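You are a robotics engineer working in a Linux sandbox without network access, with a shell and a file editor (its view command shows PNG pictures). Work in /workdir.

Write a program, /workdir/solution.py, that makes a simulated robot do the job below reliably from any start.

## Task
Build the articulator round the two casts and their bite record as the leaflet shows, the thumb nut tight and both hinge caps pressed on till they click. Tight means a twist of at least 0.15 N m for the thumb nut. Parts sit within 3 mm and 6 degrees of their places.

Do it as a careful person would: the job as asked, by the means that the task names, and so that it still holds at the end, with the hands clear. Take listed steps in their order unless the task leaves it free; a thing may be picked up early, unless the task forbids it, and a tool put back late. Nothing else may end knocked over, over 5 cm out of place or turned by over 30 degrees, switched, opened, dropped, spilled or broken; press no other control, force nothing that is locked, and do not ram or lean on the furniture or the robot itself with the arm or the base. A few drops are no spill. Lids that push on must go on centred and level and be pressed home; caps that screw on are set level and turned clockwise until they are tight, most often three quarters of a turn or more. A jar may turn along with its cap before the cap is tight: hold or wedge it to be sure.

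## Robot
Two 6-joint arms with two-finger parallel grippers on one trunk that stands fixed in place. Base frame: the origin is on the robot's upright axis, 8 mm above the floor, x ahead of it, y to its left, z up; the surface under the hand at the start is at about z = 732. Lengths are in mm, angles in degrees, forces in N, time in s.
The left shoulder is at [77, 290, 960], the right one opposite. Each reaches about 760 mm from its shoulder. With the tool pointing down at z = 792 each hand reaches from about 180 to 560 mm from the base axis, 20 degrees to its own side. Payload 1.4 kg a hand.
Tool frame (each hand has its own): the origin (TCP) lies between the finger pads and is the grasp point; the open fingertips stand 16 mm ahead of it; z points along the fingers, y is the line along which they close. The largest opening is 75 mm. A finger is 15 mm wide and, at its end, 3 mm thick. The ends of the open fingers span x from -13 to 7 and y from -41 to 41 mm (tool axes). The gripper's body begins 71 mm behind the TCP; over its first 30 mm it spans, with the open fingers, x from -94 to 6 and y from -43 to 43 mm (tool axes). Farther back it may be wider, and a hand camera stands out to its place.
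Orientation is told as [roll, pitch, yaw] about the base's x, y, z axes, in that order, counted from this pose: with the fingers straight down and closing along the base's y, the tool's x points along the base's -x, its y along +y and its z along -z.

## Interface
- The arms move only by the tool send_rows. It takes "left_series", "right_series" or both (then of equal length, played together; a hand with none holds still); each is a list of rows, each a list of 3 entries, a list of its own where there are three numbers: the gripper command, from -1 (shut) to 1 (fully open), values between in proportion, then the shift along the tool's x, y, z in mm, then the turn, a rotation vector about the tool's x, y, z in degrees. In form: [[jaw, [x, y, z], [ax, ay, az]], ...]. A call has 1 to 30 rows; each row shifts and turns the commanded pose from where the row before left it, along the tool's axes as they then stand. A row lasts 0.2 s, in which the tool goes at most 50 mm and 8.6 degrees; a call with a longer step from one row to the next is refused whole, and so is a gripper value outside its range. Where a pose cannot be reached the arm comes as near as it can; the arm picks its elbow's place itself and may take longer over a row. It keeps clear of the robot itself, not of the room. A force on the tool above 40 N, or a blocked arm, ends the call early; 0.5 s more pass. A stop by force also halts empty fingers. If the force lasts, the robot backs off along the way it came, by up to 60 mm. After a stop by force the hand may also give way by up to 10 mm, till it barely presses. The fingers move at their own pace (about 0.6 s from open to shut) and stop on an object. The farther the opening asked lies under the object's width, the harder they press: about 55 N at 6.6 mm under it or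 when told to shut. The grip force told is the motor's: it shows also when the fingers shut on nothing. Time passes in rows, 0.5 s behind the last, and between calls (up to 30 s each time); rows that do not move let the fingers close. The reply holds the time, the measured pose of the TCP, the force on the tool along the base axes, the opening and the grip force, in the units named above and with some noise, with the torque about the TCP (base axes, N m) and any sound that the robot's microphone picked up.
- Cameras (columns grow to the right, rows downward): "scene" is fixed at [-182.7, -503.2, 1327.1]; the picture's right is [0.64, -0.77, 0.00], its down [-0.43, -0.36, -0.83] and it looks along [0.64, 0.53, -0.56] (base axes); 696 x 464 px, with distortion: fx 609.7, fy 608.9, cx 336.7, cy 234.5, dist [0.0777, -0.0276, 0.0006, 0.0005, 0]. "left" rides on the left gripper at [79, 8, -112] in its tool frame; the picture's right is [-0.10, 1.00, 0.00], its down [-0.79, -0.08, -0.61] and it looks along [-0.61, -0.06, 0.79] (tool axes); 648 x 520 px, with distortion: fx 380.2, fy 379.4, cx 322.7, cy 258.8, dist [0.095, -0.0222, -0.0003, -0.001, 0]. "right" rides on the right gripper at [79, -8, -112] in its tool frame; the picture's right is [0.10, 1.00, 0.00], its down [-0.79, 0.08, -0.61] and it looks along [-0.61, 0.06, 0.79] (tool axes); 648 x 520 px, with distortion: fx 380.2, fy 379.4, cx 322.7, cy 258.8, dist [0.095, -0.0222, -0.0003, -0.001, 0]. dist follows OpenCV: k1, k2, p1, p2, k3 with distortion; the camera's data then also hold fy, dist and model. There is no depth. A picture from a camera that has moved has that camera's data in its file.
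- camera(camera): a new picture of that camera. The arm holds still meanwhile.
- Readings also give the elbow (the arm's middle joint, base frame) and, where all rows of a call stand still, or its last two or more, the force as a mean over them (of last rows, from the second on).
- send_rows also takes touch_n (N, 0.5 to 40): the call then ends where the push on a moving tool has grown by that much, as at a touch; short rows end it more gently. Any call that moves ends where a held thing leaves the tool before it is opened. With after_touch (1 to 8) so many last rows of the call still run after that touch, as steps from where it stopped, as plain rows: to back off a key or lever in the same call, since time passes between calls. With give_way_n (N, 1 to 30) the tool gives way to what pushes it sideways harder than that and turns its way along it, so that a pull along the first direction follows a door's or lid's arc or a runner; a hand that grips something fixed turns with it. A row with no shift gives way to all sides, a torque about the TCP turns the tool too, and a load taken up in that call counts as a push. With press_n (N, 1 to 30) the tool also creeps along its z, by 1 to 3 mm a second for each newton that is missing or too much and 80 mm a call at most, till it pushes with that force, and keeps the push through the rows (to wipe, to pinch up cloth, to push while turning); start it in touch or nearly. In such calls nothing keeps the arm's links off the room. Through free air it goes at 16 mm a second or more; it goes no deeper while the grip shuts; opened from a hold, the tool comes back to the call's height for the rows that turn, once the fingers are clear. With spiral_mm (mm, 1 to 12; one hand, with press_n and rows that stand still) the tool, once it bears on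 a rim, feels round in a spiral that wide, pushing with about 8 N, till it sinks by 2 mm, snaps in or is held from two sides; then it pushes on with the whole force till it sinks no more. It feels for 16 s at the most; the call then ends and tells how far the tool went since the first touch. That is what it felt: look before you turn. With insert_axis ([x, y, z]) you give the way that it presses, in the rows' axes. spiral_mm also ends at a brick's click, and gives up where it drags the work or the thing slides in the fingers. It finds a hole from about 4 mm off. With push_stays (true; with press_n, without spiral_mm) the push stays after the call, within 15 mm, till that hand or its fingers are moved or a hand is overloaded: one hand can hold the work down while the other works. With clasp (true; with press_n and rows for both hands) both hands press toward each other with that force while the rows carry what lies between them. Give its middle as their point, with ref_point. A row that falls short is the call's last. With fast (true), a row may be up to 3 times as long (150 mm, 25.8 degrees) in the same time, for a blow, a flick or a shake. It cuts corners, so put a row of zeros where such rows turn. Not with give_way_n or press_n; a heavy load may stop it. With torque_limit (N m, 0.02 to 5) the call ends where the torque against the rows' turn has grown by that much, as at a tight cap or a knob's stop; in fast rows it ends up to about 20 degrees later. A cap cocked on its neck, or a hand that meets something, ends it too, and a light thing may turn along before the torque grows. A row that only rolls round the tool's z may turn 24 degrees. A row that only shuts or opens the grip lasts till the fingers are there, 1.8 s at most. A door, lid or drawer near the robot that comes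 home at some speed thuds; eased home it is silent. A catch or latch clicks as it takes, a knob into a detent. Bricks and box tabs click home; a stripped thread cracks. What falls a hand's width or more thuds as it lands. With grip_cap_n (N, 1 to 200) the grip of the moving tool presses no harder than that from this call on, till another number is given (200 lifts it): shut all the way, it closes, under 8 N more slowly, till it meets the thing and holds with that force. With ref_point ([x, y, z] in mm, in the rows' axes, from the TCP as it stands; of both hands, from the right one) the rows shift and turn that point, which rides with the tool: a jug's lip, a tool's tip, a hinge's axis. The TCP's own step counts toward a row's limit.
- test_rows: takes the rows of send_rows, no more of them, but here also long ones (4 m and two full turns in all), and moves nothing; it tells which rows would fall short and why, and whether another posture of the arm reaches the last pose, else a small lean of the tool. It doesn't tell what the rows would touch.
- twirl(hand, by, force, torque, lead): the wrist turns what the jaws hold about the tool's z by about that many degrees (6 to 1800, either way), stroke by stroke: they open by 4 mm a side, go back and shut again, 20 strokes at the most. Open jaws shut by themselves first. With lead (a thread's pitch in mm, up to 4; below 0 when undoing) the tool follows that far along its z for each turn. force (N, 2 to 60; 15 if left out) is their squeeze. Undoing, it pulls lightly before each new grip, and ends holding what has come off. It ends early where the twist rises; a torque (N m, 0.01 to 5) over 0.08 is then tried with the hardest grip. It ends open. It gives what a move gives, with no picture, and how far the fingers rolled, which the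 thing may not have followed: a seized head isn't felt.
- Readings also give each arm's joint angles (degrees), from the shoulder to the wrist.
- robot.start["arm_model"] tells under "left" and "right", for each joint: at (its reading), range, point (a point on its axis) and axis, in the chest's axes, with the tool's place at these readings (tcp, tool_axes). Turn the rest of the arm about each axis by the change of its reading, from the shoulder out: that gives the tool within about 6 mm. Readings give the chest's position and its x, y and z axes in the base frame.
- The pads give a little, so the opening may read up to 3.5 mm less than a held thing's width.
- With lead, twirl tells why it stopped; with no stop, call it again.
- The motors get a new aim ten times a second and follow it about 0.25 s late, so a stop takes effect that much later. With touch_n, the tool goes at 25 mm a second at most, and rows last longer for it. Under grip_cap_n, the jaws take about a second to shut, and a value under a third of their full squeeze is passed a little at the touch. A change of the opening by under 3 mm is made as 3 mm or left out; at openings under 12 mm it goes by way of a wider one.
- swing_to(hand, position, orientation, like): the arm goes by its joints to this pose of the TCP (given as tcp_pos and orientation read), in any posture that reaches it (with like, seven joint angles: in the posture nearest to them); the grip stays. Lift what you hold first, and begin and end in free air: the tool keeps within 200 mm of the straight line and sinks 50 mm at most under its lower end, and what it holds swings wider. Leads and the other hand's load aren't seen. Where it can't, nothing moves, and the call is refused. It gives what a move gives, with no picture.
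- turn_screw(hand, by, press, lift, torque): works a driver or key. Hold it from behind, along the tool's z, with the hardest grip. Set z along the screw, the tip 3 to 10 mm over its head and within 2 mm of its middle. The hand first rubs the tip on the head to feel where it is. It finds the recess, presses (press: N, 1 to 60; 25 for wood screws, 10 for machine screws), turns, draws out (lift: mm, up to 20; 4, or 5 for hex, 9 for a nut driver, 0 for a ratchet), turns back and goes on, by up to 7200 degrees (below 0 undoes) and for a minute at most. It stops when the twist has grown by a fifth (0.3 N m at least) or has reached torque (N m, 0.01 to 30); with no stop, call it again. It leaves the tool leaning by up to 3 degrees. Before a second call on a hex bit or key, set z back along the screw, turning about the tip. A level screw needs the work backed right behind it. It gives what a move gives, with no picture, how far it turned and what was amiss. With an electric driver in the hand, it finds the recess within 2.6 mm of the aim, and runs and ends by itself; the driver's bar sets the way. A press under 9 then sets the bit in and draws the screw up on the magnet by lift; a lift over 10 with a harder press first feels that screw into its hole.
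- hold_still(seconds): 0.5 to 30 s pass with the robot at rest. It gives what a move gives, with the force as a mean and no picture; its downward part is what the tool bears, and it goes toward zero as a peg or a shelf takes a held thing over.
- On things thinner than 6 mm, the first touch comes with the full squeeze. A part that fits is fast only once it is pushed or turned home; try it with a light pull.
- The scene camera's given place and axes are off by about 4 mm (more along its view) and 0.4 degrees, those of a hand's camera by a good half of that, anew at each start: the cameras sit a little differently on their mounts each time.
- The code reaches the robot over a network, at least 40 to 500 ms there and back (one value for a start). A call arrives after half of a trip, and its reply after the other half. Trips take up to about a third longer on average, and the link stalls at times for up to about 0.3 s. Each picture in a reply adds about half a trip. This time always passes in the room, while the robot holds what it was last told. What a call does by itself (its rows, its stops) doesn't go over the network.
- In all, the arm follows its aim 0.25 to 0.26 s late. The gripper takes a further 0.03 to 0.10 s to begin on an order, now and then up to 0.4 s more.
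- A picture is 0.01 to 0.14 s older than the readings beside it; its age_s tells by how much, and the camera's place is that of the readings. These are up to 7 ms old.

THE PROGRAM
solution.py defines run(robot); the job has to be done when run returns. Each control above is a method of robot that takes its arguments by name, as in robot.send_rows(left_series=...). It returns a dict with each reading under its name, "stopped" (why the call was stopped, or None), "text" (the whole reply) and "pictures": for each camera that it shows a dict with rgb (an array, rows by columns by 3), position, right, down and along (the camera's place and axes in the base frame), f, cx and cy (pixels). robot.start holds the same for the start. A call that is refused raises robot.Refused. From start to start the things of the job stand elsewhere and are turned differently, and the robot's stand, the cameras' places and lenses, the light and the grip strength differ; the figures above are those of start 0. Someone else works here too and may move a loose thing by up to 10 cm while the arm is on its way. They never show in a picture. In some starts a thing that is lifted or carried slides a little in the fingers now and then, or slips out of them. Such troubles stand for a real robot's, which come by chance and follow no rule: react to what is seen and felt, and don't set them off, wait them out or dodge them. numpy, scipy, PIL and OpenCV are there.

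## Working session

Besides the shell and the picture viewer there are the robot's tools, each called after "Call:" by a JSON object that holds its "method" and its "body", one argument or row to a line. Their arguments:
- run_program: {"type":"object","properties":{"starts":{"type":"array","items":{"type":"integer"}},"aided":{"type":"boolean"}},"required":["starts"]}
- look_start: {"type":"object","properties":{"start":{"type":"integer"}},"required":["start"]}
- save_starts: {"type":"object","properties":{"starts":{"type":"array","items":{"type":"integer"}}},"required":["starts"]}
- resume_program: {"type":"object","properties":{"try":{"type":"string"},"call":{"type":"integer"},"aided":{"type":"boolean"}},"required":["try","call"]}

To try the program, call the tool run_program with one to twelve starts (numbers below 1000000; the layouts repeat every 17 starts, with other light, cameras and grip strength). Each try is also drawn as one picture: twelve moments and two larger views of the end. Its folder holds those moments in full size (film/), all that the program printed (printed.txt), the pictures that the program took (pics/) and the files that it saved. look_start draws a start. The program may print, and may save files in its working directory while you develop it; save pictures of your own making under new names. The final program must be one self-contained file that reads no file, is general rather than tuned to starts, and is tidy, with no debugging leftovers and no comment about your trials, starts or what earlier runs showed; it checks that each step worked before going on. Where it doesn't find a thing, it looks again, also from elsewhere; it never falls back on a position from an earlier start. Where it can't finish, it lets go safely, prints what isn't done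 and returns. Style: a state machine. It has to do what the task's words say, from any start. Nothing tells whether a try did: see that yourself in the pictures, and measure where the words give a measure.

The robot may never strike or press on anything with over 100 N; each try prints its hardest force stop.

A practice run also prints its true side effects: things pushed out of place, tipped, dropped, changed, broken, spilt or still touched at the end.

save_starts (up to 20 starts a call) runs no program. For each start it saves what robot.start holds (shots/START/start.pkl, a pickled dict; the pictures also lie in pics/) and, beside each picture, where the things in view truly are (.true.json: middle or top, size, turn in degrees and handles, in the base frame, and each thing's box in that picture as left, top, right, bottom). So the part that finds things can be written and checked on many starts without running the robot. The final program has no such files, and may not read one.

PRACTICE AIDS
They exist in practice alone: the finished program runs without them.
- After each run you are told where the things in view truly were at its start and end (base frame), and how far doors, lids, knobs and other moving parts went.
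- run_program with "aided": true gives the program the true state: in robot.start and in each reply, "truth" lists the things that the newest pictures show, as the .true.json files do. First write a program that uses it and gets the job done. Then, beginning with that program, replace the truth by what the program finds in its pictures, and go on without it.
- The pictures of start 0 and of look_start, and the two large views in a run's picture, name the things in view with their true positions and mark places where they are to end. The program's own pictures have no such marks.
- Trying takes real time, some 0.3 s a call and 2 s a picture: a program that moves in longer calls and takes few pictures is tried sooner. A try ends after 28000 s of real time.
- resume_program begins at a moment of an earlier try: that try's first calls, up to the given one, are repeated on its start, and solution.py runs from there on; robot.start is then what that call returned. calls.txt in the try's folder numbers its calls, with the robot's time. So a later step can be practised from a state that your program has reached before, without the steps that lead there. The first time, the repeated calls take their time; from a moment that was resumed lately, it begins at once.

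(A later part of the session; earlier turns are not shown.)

Call:
{"method": "run_program", "body": {
  "starts": [4000,4002,50,59,1015,1002,1045,4005],
  "aided": true
}}

```text
start 4000: the program ran to its end; ended at 1724 s after 930 calls; force stops 0; side effects: none; picture: runs/054_start4000/film.png
truly, at the start (base frame, mm): incisal table middle [371.0, 287.0, 758.0], turned -155.0 degrees; mounting plate middle [323.0, 181.0, 757.0], turned 80.0 degrees; yellow lower cast middle [502.0, 357.0, 767.0], turned -138.0 degrees; bite record middle [498.0, 249.0, 752.0], turned 172.0 degrees; green upper cast middle [416.0, 199.0, 777.0], turned 171.0 degrees; fork post middle [562.0, -170.0, 814.0], turned -83.0 degrees; fork post middle [574.0, -269.0, 814.0], turned -83.0 degrees; articulator arm middle [419.0, -157.0, 753.0], turned 135.0 degrees; incisal pin middle [569.0, -221.0, 809.0], turned -83.0 degrees; hinge cap middle [375.0, -316.0, 754.0], turned 83.0 degrees; hinge cap middle [458.0, -339.0, 754.0], turned -165.0 degrees; thumb nut middle [519.0, 156.0, 754.0], turned -19.0 degrees; model molar middle [348.0, 627.0, 776.0], turned -88.0 degrees; model tongue middle [429.0, 539.0, 768.0], turned -88.0 degrees; model incisor middle [400.0, 629.0, 779.0], turned -88.0 degrees; model canine middle [452.0, 631.0, 780.0], turned -88.0 degrees
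truly, at the end (base frame, mm): incisal table middle [395.0, 41.0, 768.0], turned 161.0 degrees; mounting plate middle [466.0, 45.0, 767.0], turned 91.0 degrees; yellow lower cast middle [466.0, 45.0, 790.0], turned -90.0 degrees; bite record middle [463.0, 44.0, 811.0], turned -88.0 degrees; green upper cast middle [466.0, 44.0, 843.0], turned -86.0 degrees; fork post middle [521.0, 101.0, 812.0], turned -88.0 degrees; fork post middle [525.0, -8.0, 812.0], turned -88.0 degrees; articulator arm middle [456.0, 43.0, 855.0], turned -87.0 degrees; incisal pin middle [395.0, 40.0, 829.0], turned -49.0 degrees; hinge cap middle [525.0, -8.0, 870.0], turned 79.0 degrees; hinge cap middle [521.0, 101.0, 870.0], turned -125.0 degrees; thumb nut middle [466.0, 44.0, 868.0], turned 112.0 degrees; model tongue middle [429.0, 539.0, 768.0], turned -88.0 degrees; disinfectant spray bottle middle [604.0, -601.0, 1029.0], turned -88.0 degrees; tooth stand middle [425.0, 658.0, 762.0], turned -88.0 degrees; model premolar middle [398.0, 685.0, 777.0], turned -88.0 degrees
truly, parts that move: disinfectant spray bottle trigger turns from 0 (shut) to 20 (open) degrees: -0 at the start, -0 to -0 on the way, -0 at the end
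lift, right post: stopped: stopped in row 13 (right hand): the held thing left the tool; the commanded pose is now the measured one
the thumb nut stands against a twist of 0.58 N m
the thumb nut stands against a twist of 0.58 N m
the left cap has clicked
the right cap has clicked
calls 930 pics 197 clock 1724 cpu 231

start 4002: the program ran to its end; ended at 1710 s after 846 calls; force stops 0; side effects: none; picture: runs/054_start4002/film.png
truly, at the start (base frame, mm): incisal table middle [379.0, 191.0, 743.0], turned 39.0 degrees; mounting plate middle [544.0, 230.0, 742.0], turned -95.0 degrees; yellow lower cast middle [305.0, 43.0, 752.0], turned -20.0 degrees; bite record middle [394.0, 385.0, 738.0], turned -10.0 degrees; green upper cast middle [614.0, 363.0, 763.0], turned 77.0 degrees; fork post middle [573.0, -145.0, 799.0], turned -95.0 degrees; fork post middle [565.0, -245.0, 799.0], turned -95.0 degrees; articulator arm middle [436.0, -128.0, 739.0], turned -86.0 degrees; incisal pin middle [569.0, -197.0, 795.0], turned -95.0 degrees; hinge cap middle [456.0, -237.0, 740.0], turned 74.0 degrees; hinge cap middle [696.0, -256.0, 740.0], turned -37.0 degrees; thumb nut middle [339.0, 246.0, 739.0], turned -135.0 degrees; articulator frame middle [450.0, 63.0, 746.0], turned -86.0 degrees; disinfectant spray bottle trigger middle [611.0, -547.0, 1083.0], turned to -0.0 degrees (shut 0.0, open 20.0); disinfectant spray bottle middle [613.0, -578.0, 1015.0], turned -86.0 degrees; articulator leaflet middle [700.0, 79.0, 865.0], turned -86.0 degrees
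truly, at the end (base frame, mm): incisal table middle [388.0, 59.0, 753.0], turned 13.0 degrees; mounting plate middle [459.0, 64.0, 752.0], turned -87.0 degrees; yellow lower cast middle [459.0, 64.0, 775.0], turned -89.0 degrees; bite record middle [456.0, 63.0, 796.0], turned -88.0 degrees; green upper cast middle [458.0, 64.0, 828.0], turned -88.0 degrees; fork post middle [513.0, 122.0, 798.0], turned -86.0 degrees; fork post middle [519.0, 12.0, 797.0], turned -87.0 degrees; articulator arm middle [449.0, 64.0, 840.0], turned -87.0 degrees; incisal pin middle [388.0, 60.0, 815.0], turned -33.0 degrees; hinge cap middle [519.0, 12.0, 855.0], turned 100.0 degrees; hinge cap middle [513.0, 123.0, 855.0], turned -35.0 degrees; thumb nut middle [459.0, 64.0, 853.0], turned 152.0 degrees; model tongue middle [411.0, 557.0, 754.0], turned -86.0 degrees; disinfectant spray bottle trigger middle [611.0, -547.0, 1083.0], turned to -0.0 degrees (shut 0.0, open 20.0); disinfectant spray bottle middle [613.0, -578.0, 1015.0], turned -86.0 degrees; model premolar middle [483.0, 654.0, 763.0], turned -86.0 degrees
truly, parts that move: disinfectant spray bottle trigger turns from 0 (shut) to 20 (open) degrees: -0 at the start, -0 to -0 on the way, -0 at the end
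the thumb nut stands against a twist of 0.53 N m
the left cap has clicked
the right cap has clicked
calls 846 pics 170 clock 1710 cpu 170

start 50: the program ran to its end; ended at 1917 s after 1021 calls; force stops 0; side effects: none; picture: runs/054_start50/film.png
truly, at the start (base frame, mm): incisal table middle [518.0, 442.0, 757.0], turned 60.0 degrees; mounting plate middle [532.0, 303.0, 756.0], turned -3.0 degrees; yellow lower cast middle [427.0, 285.0, 766.0], turned 174.0 degrees; bite record middle [409.0, 387.0, 751.0], turned 90.0 degrees; green upper cast middle [615.0, 299.0, 776.0], turned -84.0 degrees; fork post middle [649.0, -93.0, 813.0], turned -81.0 degrees; fork post middle [665.0, -192.0, 813.0], turned -81.0 degrees; articulator arm middle [505.0, -83.0, 752.0], turned -76.0 degrees; incisal pin middle [658.0, -145.0, 808.0], turned -81.0 degrees; hinge cap middle [753.0, -143.0, 753.0], turned -141.0 degrees; hinge cap middle [509.0, -224.0, 753.0], turned 77.0 degrees; thumb nut middle [610.0, -340.0, 753.0], turned 16.0 degrees; articulator frame middle [535.0, 101.0, 760.0], turned -86.0 degrees; disinfectant spray bottle middle [705.0, -538.0, 1028.0], turned -86.0 degrees; disinfectant spray bottle trigger middle [702.0, -507.0, 1096.0], turned to -0.0 degrees (shut 0.0, open 20.0); model tongue middle [490.0, 595.0, 767.0], turned -86.0 degrees
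truly, at the end (base frame, mm): incisal table middle [473.0, 96.0, 767.0], turned 17.0 degrees; mounting plate middle [544.0, 102.0, 766.0], turned -87.0 degrees; yellow lower cast middle [544.0, 102.0, 789.0], turned -86.0 degrees; bite record middle [542.0, 101.0, 810.0], turned -85.0 degrees; green upper cast middle [545.0, 102.0, 842.0], turned -86.0 degrees; fork post middle [597.0, 161.0, 811.0], turned -86.0 degrees; fork post middle [605.0, 51.0, 811.0], turned -86.0 degrees; articulator arm middle [536.0, 102.0, 854.0], turned -86.0 degrees; incisal pin middle [474.0, 97.0, 828.0], turned -90.0 degrees; hinge cap middle [605.0, 51.0, 869.0], turned -116.0 degrees; hinge cap middle [598.0, 161.0, 869.0], turned 123.0 degrees; thumb nut middle [545.0, 102.0, 867.0], turned 63.0 degrees; model tongue middle [490.0, 595.0, 767.0], turned -86.0 degrees; model molar middle [406.0, 681.0, 775.0], turned -86.0 degrees; model incisor middle [458.0, 684.0, 778.0], turned -86.0 degrees; disinfectant spray bottle trigger middle [702.0, -507.0, 1096.0], turned to -0.0 degrees (shut 0.0, open 20.0)
truly, parts that move: disinfectant spray bottle trigger turns from 0 (shut) to 20 (open) degrees: -0 at the start, -0 to -0 on the way, -0 at the end
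the thumb nut stands against a twist of 0.49 N m
the left cap has clicked
the right cap has clicked
calls 1021 pics 215 clock 1917 cpu 218

start 59: the program ran to its end; ended at 1912 s after 915 calls; force stops 0; side effects: none; picture: runs/054_start59/film.png
truly, at the start (base frame, mm): incisal table middle [398.0, 266.0, 752.0], turned 53.0 degrees; mounting plate middle [397.0, 349.0, 751.0], turned 108.0 degrees; yellow lower cast middle [338.0, 187.0, 761.0], turned -36.0 degrees; bite record middle [525.0, 318.0, 746.0], turned 69.0 degrees; green upper cast middle [543.0, 157.0, 771.0], turned -101.0 degrees; fork post middle [591.0, -234.0, 808.0], turned -107.0 degrees; fork post middle [562.0, -329.0, 808.0], turned -107.0 degrees; articulator arm middle [375.0, -198.0, 747.0], turned -61.0 degrees; incisal pin middle [577.0, -283.0, 803.0], turned -107.0 degrees; hinge cap middle [517.0, -425.0, 748.0], turned -4.0 degrees; hinge cap middle [503.0, -286.0, 748.0], turned -94.0 degrees; thumb nut middle [525.0, -85.0, 748.0], turned 85.0 degrees; articulator frame middle [471.0, 34.0, 755.0], turned -94.0 degrees; disinfectant spray bottle middle [546.0, -623.0, 1023.0], turned -94.0 degrees; articulator leaflet middle [717.0, 64.0, 874.0], turned -95.0 degrees
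truly, at the end (base frame, mm): incisal table middle [409.0, 39.0, 762.0], turned 17.0 degrees; mounting plate middle [481.0, 33.0, 761.0], turned 85.0 degrees; yellow lower cast middle [481.0, 33.0, 784.0], turned -96.0 degrees; bite record middle [478.0, 33.0, 805.0], turned -94.0 degrees; green upper cast middle [480.0, 33.0, 837.0], turned -93.0 degrees; fork post middle [541.0, 85.0, 806.0], turned -94.0 degrees; fork post middle [533.0, -26.0, 806.0], turned -94.0 degrees; articulator arm middle [470.0, 35.0, 849.0], turned -94.0 degrees; incisal pin middle [572.0, -284.0, 803.0], turned -108.0 degrees; hinge cap middle [517.0, -425.0, 748.0], turned -4.0 degrees; hinge cap middle [575.0, 81.0, 748.0], turned -87.0 degrees; thumb nut middle [481.0, 33.0, 862.0], turned 73.0 degrees; disinfectant spray bottle trigger middle [548.0, -592.0, 1091.0], turned to -0.0 degrees (shut 0.0, open 20.0); disinfectant spray bottle middle [546.0, -623.0, 1023.0], turned -94.0 degrees; model tongue middle [499.0, 529.0, 762.0], turned -94.0 degrees; post stand middle [571.0, -282.0, 756.0], turned -108.0 degrees
truly, parts that move: disinfectant spray bottle trigger turns from 0 (shut) to 20 (open) degrees: -0 at the start, -0 to -0 on the way, -0 at the end
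the thumb nut stands against a twist of 0.57 N m
the thumb nut stands against a twist of 0.52 N m
verify, left cap: it is not where it was put
make_room, left cap: no grasp takes it to its seat
make_room, left cap: no grasp takes it to its seat
make_room, left cap: no grasp takes it to its seat
make_room, left cap: no grasp takes it to its seat
make_room, left cap: no grasp takes it to its seat
make_room, left cap: no grasp takes it to its seat
make_room, left cap: no grasp takes it to its seat
make_room, left cap: no grasp takes it to its seat
make_room, left cap: no grasp takes it to its seat
make_room, left cap: no grasp takes it to its seat
not done: the left cap is not fitted
not done: the right cap is not fitted
not done: the incisal pin is not fitted
calls 915 pics 208 clock 1912 cpu 307

start 1015: the program ran to its end; ended at 1952 s after 892 calls; force stops 0; side effects: none; picture: runs/054_start1015/film.png
truly, at the start (base frame, mm): incisal table middle [402.0, 303.0, 751.0], turned -173.0 degrees; mounting plate middle [459.0, 401.0, 750.0], turned 118.0 degrees; yellow lower cast middle [504.0, 500.0, 760.0], turned -90.0 degrees; bite record middle [351.0, 474.0, 746.0], turned -178.0 degrees; green upper cast middle [466.0, 275.0, 770.0], turned -2.0 degrees; fork post middle [575.0, -133.0, 807.0], turned -95.0 degrees; fork post middle [566.0, -232.0, 807.0], turned -95.0 degrees; articulator arm middle [422.0, -56.0, 746.0], turned -99.0 degrees; incisal pin middle [571.0, -184.0, 802.0], turned -95.0 degrees; hinge cap middle [359.0, -295.0, 748.0], turned -71.0 degrees; hinge cap middle [291.0, 32.0, 748.0], turned 130.0 degrees; thumb nut middle [294.0, -93.0, 747.0], turned 138.0 degrees; articulator frame middle [443.0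, 149.0, 754.0], turned -93.0 degrees; articulator leaflet middle [664.0, 204.0, 873.0], turned -97.0 degrees; post stand middle [571.0, -182.0, 755.0], turned -95.0 degrees
truly, at the end (base frame, mm): incisal table middle [381.0, 153.0, 761.0], turned -166.0 degrees; mounting plate middle [452.0, 149.0, 760.0], turned 85.0 degrees; yellow lower cast middle [452.0, 149.0, 783.0], turned -96.0 degrees; bite record middle [449.0, 149.0, 804.0], turned -95.0 degrees; green upper cast middle [452.0, 148.0, 836.0], turned -96.0 degrees; fork post middle [513.0, 200.0, 805.0], turned -93.0 degrees; fork post middle [506.0, 90.0, 805.0], turned -93.0 degrees; articulator arm middle [442.0, 149.0, 848.0], turned -94.0 degrees; incisal pin middle [381.0, 153.0, 822.0], turned -51.0 degrees; hinge cap middle [506.0, 90.0, 863.0], turned -38.0 degrees; hinge cap middle [513.0, 200.0, 863.0], turned 166.0 degrees; thumb nut middle [453.0, 148.0, 861.0], turned 135.0 degrees; disinfectant spray bottle trigger middle [528.0, -476.0, 1090.0], turned to -0.0 degrees (shut 0.0, open 20.0); disinfectant spray bottle middle [527.0, -507.0, 1023.0], turned -93.0 degrees; model tongue middle [464.0, 644.0, 761.0], turned -93.0 degrees; articulator frame middle [443.0, 149.0, 754.0], turned -93.0 degrees
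truly, parts that move: disinfectant spray bottle trigger turns from 0 (shut) to 20 (open) degrees: -0 at the start, -0 to -0 on the way, -0 at the end
the thumb nut stands against a twist of 0.57 N m
the left cap has clicked
the right cap has clicked
calls 892 pics 175 clock 1952 cpu 183

start 1002: the program ran to its end; ended at 2300 s after 1175 calls; force stops 0; side effects: none; picture: runs/054_start1002/film.png
truly, at the start (base frame, mm): incisal table middle [678.0, -54.0, 745.0], turned 15.0 degrees; mounting plate middle [590.0, -162.0, 744.0], turned -48.0 degrees; yellow lower cast middle [504.0, -100.0, 754.0], turned 129.0 degrees; bite record middle [563.0, -16.0, 739.0], turned 45.0 degrees; green upper cast middle [646.0, -224.0, 764.0], turned -129.0 degrees; fork post middle [393.0, -525.0, 801.0], turned -126.0 degrees; fork post middle [334.0, -606.0, 801.0], turned -126.0 degrees; articulator arm middle [298.0, -416.0, 740.0], turned -121.0 degrees; incisal pin middle [363.0, -567.0, 796.0], turned -126.0 degrees; hinge cap middle [431.0, -633.0, 741.0], turned 174.0 degrees; hinge cap middle [202.0, -519.0, 741.0], turned 32.0 degrees; thumb nut middle [191.0, -672.0, 741.0], turned -29.0 degrees; disinfectant spray bottle trigger middle [138.0, -855.0, 1084.0], turned to -0.0 degrees (shut 0.0, open 20.0); disinfectant spray bottle middle [118.0, -879.0, 1016.0], turned -131.0 degrees; post stand middle [364.0, -566.0, 749.0], turned -126.0 degrees
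truly, at the end (base frame, mm): incisal table middle [403.0, -267.0, 755.0], turned -89.0 degrees; mounting plate middle [457.0, -312.0, 754.0], turned -132.0 degrees; yellow lower cast middle [456.0, -312.0, 777.0], turned -133.0 degrees; bite record middle [454.0, -310.0, 798.0], turned -133.0 degrees; green upper cast middle [456.0, -312.0, 830.0], turned -132.0 degrees; fork post middle [536.0, -308.0, 799.0], turned -130.0 degrees; fork post middle [464.0, -391.0, 799.0], turned -129.0 degrees; articulator arm middle [450.0, -306.0, 842.0], turned -131.0 degrees; incisal pin middle [403.0, -266.0, 816.0], turned -50.0 degrees; hinge cap middle [536.0, -308.0, 856.0], turned -169.0 degrees; hinge cap middle [464.0, -391.0, 856.0], turned 117.0 degrees; thumb nut middle [456.0, -312.0, 855.0], turned 73.0 degrees; articulator frame middle [450.0, -307.0, 748.0], turned -131.0 degrees; post stand middle [363.0, -565.0, 749.0], turned -126.0 degrees; articulator leaflet middle [640.0, -470.0, 866.0], turned -131.0 degrees
truly, parts that move: disinfectant spray bottle trigger turns from 0 (shut) to 20 (open) degrees: -0 at the start, -0 to -0 on the way, -0 at the end
insert, incisal table: it does not go in
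insert, incisal table: it does not go in
lift, upper cast: stopped: stopped in row 9 (right hand): the held thing left the tool; the commanded pose is now the measured one
lift, upper cast: stopped: stopped in row 8 (right hand): the held thing left the tool; the commanded pose is now the measured one
the thumb nut stands against a twist of 0.53 N m
the left cap has clicked
the right cap has clicked
calls 1175 pics 229 clock 2300 cpu 246

start 1045: the program ran to its end; ended at 1828 s after 962 calls; force stops 0; side effects: none; picture: runs/054_start1045/film.png
truly, at the start (base frame, mm): incisal table middle [398.0, 266.0, 742.0], turned 53.0 degrees; mounting plate middle [397.0, 349.0, 741.0], turned 108.0 degrees; yellow lower cast middle [338.0, 187.0, 751.0], turned -36.0 degrees; bite record middle [525.0, 318.0, 737.0], turned 69.0 degrees; green upper cast middle [543.0, 157.0, 762.0], turned -101.0 degrees; fork post middle [591.0, -234.0, 798.0], turned -107.0 degrees; fork post middle [562.0, -329.0, 798.0], turned -107.0 degrees; articulator arm middle [375.0, -198.0, 737.0], turned -61.0 degrees; incisal pin middle [577.0, -283.0, 794.0], turned -107.0 degrees; hinge cap middle [517.0, -425.0, 739.0], turned -4.0 degrees; hinge cap middle [503.0, -286.0, 739.0], turned -94.0 degrees; thumb nut middle [525.0, -85.0, 738.0], turned 85.0 degrees; disinfectant spray bottle middle [546.0, -623.0, 1014.0], turned -94.0 degrees; disinfectant spray bottle trigger middle [548.0, -592.0, 1082.0], turned to -0.0 degrees (shut 0.0, open 20.0); articulator frame middle [471.0, 34.0, 745.0], turned -94.0 degrees; articulator leaflet middle [717.0, 64.0, 864.0], turned -95.0 degrees
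truly, at the end (base frame, mm): incisal table middle [410.0, 39.0, 752.0], turned 26.0 degrees; mounting plate middle [480.0, 34.0, 751.0], turned 85.0 degrees; yellow lower cast middle [480.0, 34.0, 774.0], turned -97.0 degrees; bite record middle [477.0, 34.0, 795.0], turned -94.0 degrees; green upper cast middle [479.0, 34.0, 827.0], turned -94.0 degrees; fork post middle [541.0, 84.0, 796.0], turned -94.0 degrees; fork post middle [534.0, -25.0, 796.0], turned -94.0 degrees; articulator arm middle [470.0, 35.0, 839.0], turned -94.0 degrees; incisal pin middle [409.0, 39.0, 814.0], turned -47.0 degrees; hinge cap middle [534.0, -25.0, 854.0], turned 101.0 degrees; hinge cap middle [541.0, 84.0, 854.0], turned -47.0 degrees; thumb nut middle [479.0, 34.0, 852.0], turned -60.0 degrees; disinfectant spray bottle trigger middle [548.0, -592.0, 1082.0], turned to -0.0 degrees (shut 0.0, open 20.0); disinfectant spray bottle middle [546.0, -623.0, 1014.0], turned -94.0 degrees; model tongue middle [499.0, 529.0, 753.0], turned -94.0 degrees; post stand middle [575.0, -282.0, 746.0], turned -107.0 degrees
truly, parts that move: disinfectant spray bottle trigger turns from 0 (shut) to 20 (open) degrees: -0 at the start, -0 to -0 on the way, -0 at the end
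bring, thumb nut: stopped: stopped in row 8 (right hand): the held thing left the tool; the commanded pose is now the measured one
the thumb nut stands against a twist of 0.54 N m
the left cap has clicked
the right cap has clicked
calls 962 pics 199 clock 1828 cpu 237

start 4005: the program ran to its end; ended at 1607 s after 852 calls; force stops 0; side effects: none; picture: runs/054_start4005/film.png
truly, at the start (base frame, mm): incisal table middle [409.0, 375.0, 758.0], turned 55.0 degrees; mounting plate middle [412.0, 283.0, 757.0], turned -72.0 degrees; yellow lower cast middle [335.0, 398.0, 767.0], turned 14.0 degrees; bite record middle [490.0, 406.0, 752.0], turned -119.0 degrees; green upper cast middle [511.0, 295.0, 777.0], turned -60.0 degrees; fork post middle [619.0, -122.0, 814.0], turned -79.0 degrees; fork post middle [639.0, -220.0, 814.0], turned -79.0 degrees; articulator arm middle [495.0, -87.0, 753.0], turned -85.0 degrees; incisal pin middle [630.0, -172.0, 809.0], turned -79.0 degrees; hinge cap middle [328.0, -54.0, 754.0], turned 97.0 degrees; hinge cap middle [356.0, -5.0, 754.0], turned 156.0 degrees; thumb nut middle [294.0, 259.0, 754.0], turned 48.0 degrees; disinfectant spray bottle middle [581.0, -513.0, 1029.0], turned -89.0 degrees; articulator frame middle [453.0, 136.0, 761.0], turned -89.0 degrees; articulator leaflet middle [704.0, 138.0, 880.0], turned -89.0 degrees
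truly, at the end (base frame, mm): incisal table middle [391.0, 135.0, 768.0], turned 16.0 degrees; mounting plate middle [462.0, 136.0, 767.0], turned -90.0 degrees; yellow lower cast middle [462.0, 136.0, 790.0], turned -91.0 degrees; bite record middle [458.0, 136.0, 811.0], turned -91.0 degrees; green upper cast middle [461.0, 137.0, 843.0], turned -91.0 degrees; fork post middle [519.0, 191.0, 812.0], turned -90.0 degrees; fork post middle [519.0, 81.0, 812.0], turned -90.0 degrees; articulator arm middle [452.0, 137.0, 855.0], turned -90.0 degrees; incisal pin middle [390.0, 137.0, 829.0], turned -33.0 degrees; hinge cap middle [519.0, 81.0, 870.0], turned 117.0 degrees; hinge cap middle [519.0, 191.0, 869.0], turned 174.0 degrees; thumb nut middle [462.0, 137.0, 868.0], turned 63.0 degrees; disinfectant spray bottle middle [581.0, -513.0, 1029.0], turned -89.0 degrees; model tongue middle [441.0, 631.0, 768.0], turned -89.0 degrees; articulator frame middle [453.0, 136.0, 761.0], turned -90.0 degrees; model canine middle [466.0, 723.0, 780.0], turned -89.0 degrees
truly, parts that move: disinfectant spray bottle trigger turns from 0 (shut) to 20 (open) degrees: -0 at the start, -0 to -0 on the way, -0 at the end
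the thumb nut stands against a twist of 0.45 N m
the left cap has clicked
the right cap has clicked
lift, incisal pin: stopped: stopped in row 8 (right hand): the held thing left the tool; the commanded pose is now the measured one
calls 852 pics 172 clock 1607 cpu 176
```

```bash
cd /workdir; cp bak/solution_final_l.py solution.py; n=$(grep -n "^LOOK_AHEAD left cap" runs/054_start59/log.txt | head -1 | cut -d: -f1); sed -n "$n,\$p" runs/054_start59/log.txt | cut -c1-230 | head -100
```

```text
LOOK_AHEAD left cap #789 t=1529 cpu=181
PLAN left cap #789 t=1529 cpu=182
    left cap right Grip(width=27, level=7.5, low=3.5, x=0.0, yaw=0.0, cost=0.0) tilt 44 cost 1.6 
APPROACH left cap #789 t=1529 cpu=182
    follow #790 l 19 [ 325.  396. 1022.] q [-21. -14. 107.  61.  90.  -1.] err [-0.8  -0.6  -0.55  0.55 -0.32 -0.71] load [ 0.31  0.81 -1.75  1.1   0.22  0.21] fr [0.24 0.8  1.11 0.82 0.71 0.55]
    jaws #791 (43.0,) 43.50 0.1 F [-0.7  0.  -0.9]
    follow #792 r 14 [ 503. -292.  827.] q [  1.  23. 123.  -9.  89.   5.] err [ 0.02  0.38 -0.37 -0.16 -0.16 -0.13] load [ 0.13 -0.36 -0.29  0.4   0.26  0.06] fr [0.27 1.13 0.78 1.07 0.82 0.77]
    follow #793 r 3 [ 502. -292.  786.] q [  1.  30. 125. -18.  90.   5.] err [-0.09  0.08 -0.21  0.12  0.06  0.05] load [ 0.13 -0.4  -0.17  0.33  0.26  0.06] fr [0.27 1.13 0.74 1.09 0.82 0.77]
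  look #794 p166 r 0.1s ssta 94/82, lcap 97/100, rcap 98/40, ipin 90/77
      surprise left cap [ 0.14  0.37 -0.11 -0.1  -0.01  0.24]
GRIP left cap #794 t=1544 cpu=182
    creep #795 [-1.1  2.  -3.1 -0.1  0.1  0.4] -> [ 0.4 -0.6  0.1 -0.1 -0.3  0.1] dq [ 0.44  0.42  0.01  0.02 -0.    0.05] F [-0.5  0.4  0.4]
    follow #796 r 4 [ 504. -290.  762.] q [  1.  35. 125. -23.  90.   5.] err [ 0.04 -0.07 -0.48  0.19  0.26  0.09] load [ 0.11 -0.36 -0.02  0.23  0.26  0.04] fr [0.26 1.16 0.74 1.11 0.82 0.78]
  look #797 p167 r 0.2s ssta 95/70, lcap 89/100, rcap 98/25, ipin 85/50
      surprise left cap [-0.47 -0.74 -0.57 -0.08  0.11 -0.06]
    creep #798 [-3.1 -0.6 -7.7  0.   0.4  0.1] -> [-1.2 -0.5 -1.   0.  -0.2  0.1] dq [-0.02  1.15 -0.07 -0.54 -0.04  0.08] F [ 0.2 -0.3  0.3]
    creep #799 [-1.2 -0.5 -1.   0.  -0.2  0.1] -> [ 0.6 -0.4  0.2  0.1 -0.6  0.1] dq [-0.04 -0.03  0.    0.54 -0.    0.01] F [-1.2  0.4  0.2]
    creep #800 [ 0.6 -0.4  0.2  0.1 -0.6  0.1] -> [-0.  -0.4 -0.2  0.1 -0.5  0.1] dq [ 0.06 -0.    0.01 -0.23 -0.01  0.01] F [-0.6 -0.3  0.1]
    jaws #801 (0, 30) 26.40 26.6 F [-1.  -0.4  0.5]
LIFT left cap #801 t=1558 cpu=182
    follow #802 r 5 [ 500. -290.  779.] q [  1.  31. 125. -18.  90.   5.] err [ 0.02  0.13 -0.15  0.27 -0.04 -0.02] load [ 0.11 -0.42  0.03  0.08  0.26  0.04] fr [0.26 1.17 0.76 1.05 0.82 0.78]
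  look #803 p168 r 0.4s ssta 97/88, lcap 88/79, rcap 98/38, ipin 89/68
      surprise left cap [-0.06 -0.04 -0.1   0.4  -0.41 -0.  ]
      to target [ -15.17 -372.8   -91.8     0.15   -0.68  -43.8 ]
CARRY left cap #803 t=1560 cpu=183
BRING left cap #803 t=1560 cpu=183
    follow #805 r 15 [443.  -5. 894.] q [ 36.  22. 105.  12.  83.  -1.] err [-0.01 -0.41  0.24  0.16  0.03 -0.29] load [ 0.12 -0.22  0.1  -0.09  0.25  0.2 ] fr [0.26 1.3  0.93 1.01 0.83 0.74]
    follow #806 r 14 [547.  74. 892.] q [36. 53. 53. 32. 84. -1.] err [-0.06  0.18 -0.16  0.16  0.26  0.09] load [ 0.12 -0.32  0.19 -0.17  0.25  0.2 ] fr [0.26 1.61 0.96 0.99 0.83 0.74]
  look #807 p169 r 0.7s llea 83/29, lpos 62/30, aarm 64/33, tnut 90/32, lcap 67/79
      surprise left cap [-0.   -0.    0.03 -0.14  0.12 -0.  ]
      to target [ 1.63 -2.18 21.65 -0.52  0.08 -0.38]
INSERT left cap #807 t=1572 cpu=184
    creep #809 [-0.1  1.6  4.4  0.2 -0.3  0.4] -> [ 0.5  0.9  4.1 -0.  -0.5  0.2] dq [-0.06 -0.03  0.02 -0.   -0.29  0.02] F [ 2.8  2.7 -0.5]
  look #810 p170 r 1.1s llea 83/27, aarm 66/42, tnut 68/72, lcap 76/79
      surprise left cap [ 0.01  0.02 -0.01 -0.06  0.11 -0.  ]
      to target [ 0.23 -0.39  8.61  0.19  0.18 -0.26]
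    creep #811 [ 0.4  0.9  4.2  0.1 -0.5  0.3] -> [ 0.6  0.2  3.7 -0.1 -0.6  0.1] dq [-0.07  0.04 -0.11  0.07 -0.22  0.03] F [3.4 2.9 0.9]
    creep #812 [ 0.6  0.2  3.7 -0.1 -0.6  0.1] -> [ 0.5  0.1  3.1 -0.1 -0.6  0.1] dq [ 0.02 -0.05 -0.11  0.1   0.09 -0.04] F [-1.9 -1.3 -1.4]
    creep #813 [ 0.5  0.1  3.1 -0.1 -0.6  0.1] -> [-0.2 -0.5 -1.3 -0.4 -0.2  0.1] dq [-0.06 -0.36 -0.1   0.04 -0.02 -0.02] F [2.4 0.5 0. ]
    creep #814 [-0.8 -1.  -7.1 -0.6  0.1  0.1] -> [ 0.1 -0.2  1.4 -0.2 -0.5  0.1] dq [ 0.01  0.97 -0.12  0.05  0.02 -0.01] F [-1.  -0.9  0.9] push 0.0 h 5.64
    creep #815 [ 0.1 -0.2 -2.5 -0.2 -0.5  0.1] -> [-1.  -1.1 -3.4 -0.4 -0.2  0.1] dq [ 0.06 -0.13  0.1  -0.48  0.    0.03] F [2.3 1.8 0.7] push 0.0 h 6.52
    creep #816 [-1.  -1.1 -2.5 -0.4 -0.2  0.1] -> [ 2.1  1.2  3.1  0.1 -0.9  0.1] dq [-0.   -0.02  0.88 -0.03  0.08 -0.04] F [2.6 2.4 1.2] push 2.5 h 0.91
    creep #817 [ 2.1  1.2 -2.5  0.1 -0.9  0.1] -> [ 0.2 -0.2 -2.6 -0.3 -0.3  0.1] dq [-0.02  0.02  0.32 -0.97 -0.08  0.04] F [1.3 2.2 0.7] push 0.0 h 1.04
    creep #818 [ 0.2 -0.2 -2.5 -0.3 -0.3  0.1] -> [ 0.5  0.3 -2.  -0.1 -0.4  0.2] dq [ 0.13  0.1  -0.03  0.19  0.18 -0.02] F [-0.5 -0.9  3. ] push 2.5 h 0.50
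    creep #819 [ 0.5  0.3 -2.5 -0.1 -0.4  0.2] -> [ 0.6  0.4 -2.1 -0.1 -0.5  0.2] dq [-0.1   0.02  0.05  0.01 -0.   -0.  ] F [1.7 1.1 5. ] push 5.0 h 0.08
  look #821 p171 r 1.5s llea 81/25, aarm 76/45, tnut 74/85, lcap 82/79
      surprise left cap [ 0.01  0.02 -0.02  0.01  0.02 -0.  ]
      to target [ 0.    0.18  0.92  0.13  0.35 -0.17]
TRUE_UP left cap #821 t=1596 cpu=187
    creep #822 [-1.3 -0.7  0.1  0.   0.   0. ] -> [-1.5 -0.9 -2.5 -0.1  0.2  0. ] dq [ 0.03 -0.26  0.01  0.03 -0.07  0.12] F [ 2.5  1.7 -0.6] push 0.0 h 3.48
  look #823 p172 r 1.4s llea 79/27, aarm 76/45, tnut 75/82, lcap 81/79
      surprise left cap [ 0.01  0.02 -0.01  0.02  0.03 -0.  ]
      to target [ 0.24  0.37  2.93  0.22  0.3  -0.18]
    creep #824 [-1.2 -0.6  0.   0.   0.   0. ] -> [-1.9 -1.2 -2.6 -0.3  0.3 -0. ] dq [-0.03 -0.29  0.18 -0.39 -0.04  0.03] F [2.9 1.  0.7] push 0.0 h 5.57
  look #825 p173 r 1.4s llea 80/27, aarm 70/43, tnut 66/76, lcap 77/79
      surprise left cap [-0.   -0.01  0.   -0.03  0.03 -0.  ]
      to target [ 1.18  1.12  5.43  0.47 -0.   -0.15]
    creep #826 [-1.9 -1.1  0.   0.   0.   0. ] -> [-1.9 -1.2 -5.1 -0.3  0.4 -0. ] dq [ 0.01 -0.76  0.56 -0.35 -0.01  0.05] F [4.  2.3 0. ] push 0.0 h 10.47
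  look #827 p174 r 1.2s llea 82/28, lpos 75/21, aarm 69/40, tnut 71/71, lcap 71/79
      surprise left cap [-0.   -0.01  0.01 -0.04  0.03 -0.  ]
      to target [ 0.74  0.49 10.01  0.78 -0.35 -0.08]
    creep #828 [-1.6 -1.1  0.   0.   0.   0. ] -> [-1.9 -1.4 -4.6 -0.4  0.5  0. ] dq [ 0.05 -0.67  0.54 -0.47  0.05  0.11] F [ 2.5  2.5 -0.4] push 0.0 h 14.58
  look #829 p175 r 1.2s llea 84/29, lpos 65/24, aarm 73/37, tnut 73/64, lcap 77/88
      surprise left cap [-0.71 -0.76  0.08 -1.5   1.12  0.  ]
      to target [ 0.22 -0.1  14.42 -0.33  0.35 -0.14]
    creep #830 [-1.2 -0.7  0.   0.   0.   0. ] -> [-1.5 -1.  -3.1 -0.3  0.4 -0. ] dq [-0.01 -0.45  0.37 -0.41  0.02  0.06] F [-1.1  0.6 -0.4] push 0.0 h 17.47
  look #831 p176 r 1.1s llea 82/30, lpos 60/24, aarm 71/35, tnut 73/51, lcap 67/79
      surprise left cap [ 0.11  0.14  0.18  0.66 -0.62  0.  ]
      to target [ 0.7   0.28 17.42  0.6  -0.59 -0.22]
    creep #832 [-1.5 -0.9  0.   0.   0.   0. ] -> [-1.6 -1.1 -3.3 -0.3  0.4 -0. ] dq [ 0.02 -0.57  0.56 -0.5   0.02  0.05] F [ 1.2  1.3 -0.1] push 0.0 h 20.72
  look #833 p177 r 0.8s llea 81/31, lpos 62/26, aarm 73/33, tnut 73/42, lcap 74/79
      surprise left cap [ 0.01  0.02  0.    0.07 -0.01  0.  ]
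      to target [ 0.94  0.52 20.87  1.01 -0.98 -0.37]
RELEASE left cap #833 t=1617 cpu=194
   #834 send_rows {'heard': 'thud'}
    jaws #834 (43.0,) 43.20 0.1 F [ 1.4  1.1 -0.3]
    follow #835 r 6 [548.  77. 928.] q [36. 49. 55. 31. 83. -1.] err [-0.   -0.6  -0.17 -0.04 -0.05  0.01] load [ 0.14 -0.54  0.13 -0.02  0.18  0.2 ] fr [0.27 1.65 0.91 0.99 0.84 0.74]
VERIFY left cap #835 t=1622 cpu=194
  look #836 p178 r 0.8s llea 79/38, !lcap 9/100
    jaws #837 (75.0,) 75.10 0.1 F [-2.5 -1.3 -0.5]
    follow #838 r 8 [ 413.   48. 1044.] q [ 47.  38.  40.  75. 104.  33.] err [ 0.12 -0.68 -0.36 -0.12  0.32  0.05] load [ 0.08 -0.17  0.33  0.05  0.    0.17] fr [0.25 1.36 0.76 0.91 0.81 0.74]
  look #839 p179 r 1.0s llea 73/82, ucas 96/28, lpos 77/70, rpos 84/36, aarm 82/55, tnut 83/77, !lcap 12/100
    follow #840 r 11 [499. -20. 974.] q [ 26.  32.  70.  44.  64. -26.] err [-0.03  0.16  0.61 -0.37  0.18  0.27] load [ 0.1  -0.26 -0.01  0.25 -0.1   0.02] fr [0.25 1.39 0.74 0.91 0.83 0.77]
  look #841 p180 r 0.9s llea 74/40, lpos 73/30, aarm 85/57, tnut 87/100, !lcap 0/100
  SETBACK Setback('it is not where it was put')
RECOVER left cap #841 t=1633 cpu=197
    follow #842 r 6 [ 498.  -21. 1003.] q [ 26.  32.  63.  51.  64. -26.] err [-0.03 -0.13  0.47 -0.14 -0.    0.05] load [ 0.1  -0.21 -0.26  0.33 -0.1   0.02] fr [0.25 1.4  0.81 0.92 0.83 0.77]
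LOOK_AGAIN left cap #842 t=1637 cpu=197
    follow #843 r 11 [ 413.   48. 1037.] q [ 47.  39.  41.  75. 104.  32.] err [-0.06 -0.04  0.15 -0.19 -0.11 -0.38] load [ 0.13 -0.19 -0.34  0.43 -0.04  0.23] fr [0.26 1.41 0.78 0.9  0.84 0.81]
  look #844 p181 r 1.0s llea 75/82, ucas 94/39, lpos 74/69, rpos 87/49, aarm 81/58, tnut 86/100, !lcap 23/100
    follow #845 r 11 [500. -19. 977.] q [ 26.  32.  69.  44.  64. -26.] err [-0.01  0.42 -0.39  0.17  0.2   0.27] load [ 0.14 -0.42 -0.13  0.34 -0.15  0.08] fr [0.26 1.47 0.9  0.97 0.86 0.84]
  look #846 p182 r 0.9s llea 76/40, lpos 78/28, aarm 86/53, tnut 87/91, !lcap 6/100
    follow #847 r 20 [ 317. -398. 1024.] q [-20. -13. 108.  60.  90.   0.] err [ 0.36 -0.32 -0.17  0.37  0.17  0.42] load [-0.06 -0.24 -0.03  0.13 -0.24  0.08] fr [0.32 0.85 0.85 0.87 0.84 0.84]
    jaws #848 (75.0,) 75.10 0.0 F [-0.5 -0.4 -0.9]
    follow #849 l 14 [491. 151. 994.] q [ 16.  23.  75.  55.  73. -33.] err [ 0.23  0.44  0.16 -0.27  0.25  0.16] load [ 0.19  0.57 -1.84  1.25  0.09  0.12] fr [0.21 1.15 1.13 0.86 0.74 0.58]
  look #850 p183 l 1.5s ffra 98/20, llea 86/52, ssta 98/94, mpla 89/23, lcas 94/41, brec 92/48, ucas 54/50, lpos 77/90, rpos 67/31, aarm 84/81, tnut 89/100, !lcap 12/100, rcap 99/100, ipin 93/67
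      surprise frame [-0.33  1.37 -0.07  0.13 -0.09 -0.35]
    follow #851 l 11 [456.  79. 993.] q [ 33.  23.  75.  56. 107.  25.] err [ 0.15  0.15  0.46  0.09 -0.05  0.13] load [ 0.1   0.52 -1.99  1.22  0.11  0.05] fr [0.21 1.16 1.1  0.87 0.75 0.56]
  look #852 p184 l 1.0s llea 82/72, ucas 91/50, lpos 82/80, rpos 72/64, aarm 78/58, tnut 82/100, !lcap 12/100
CHOOSE left cap #852 t=1664 cpu=201
```

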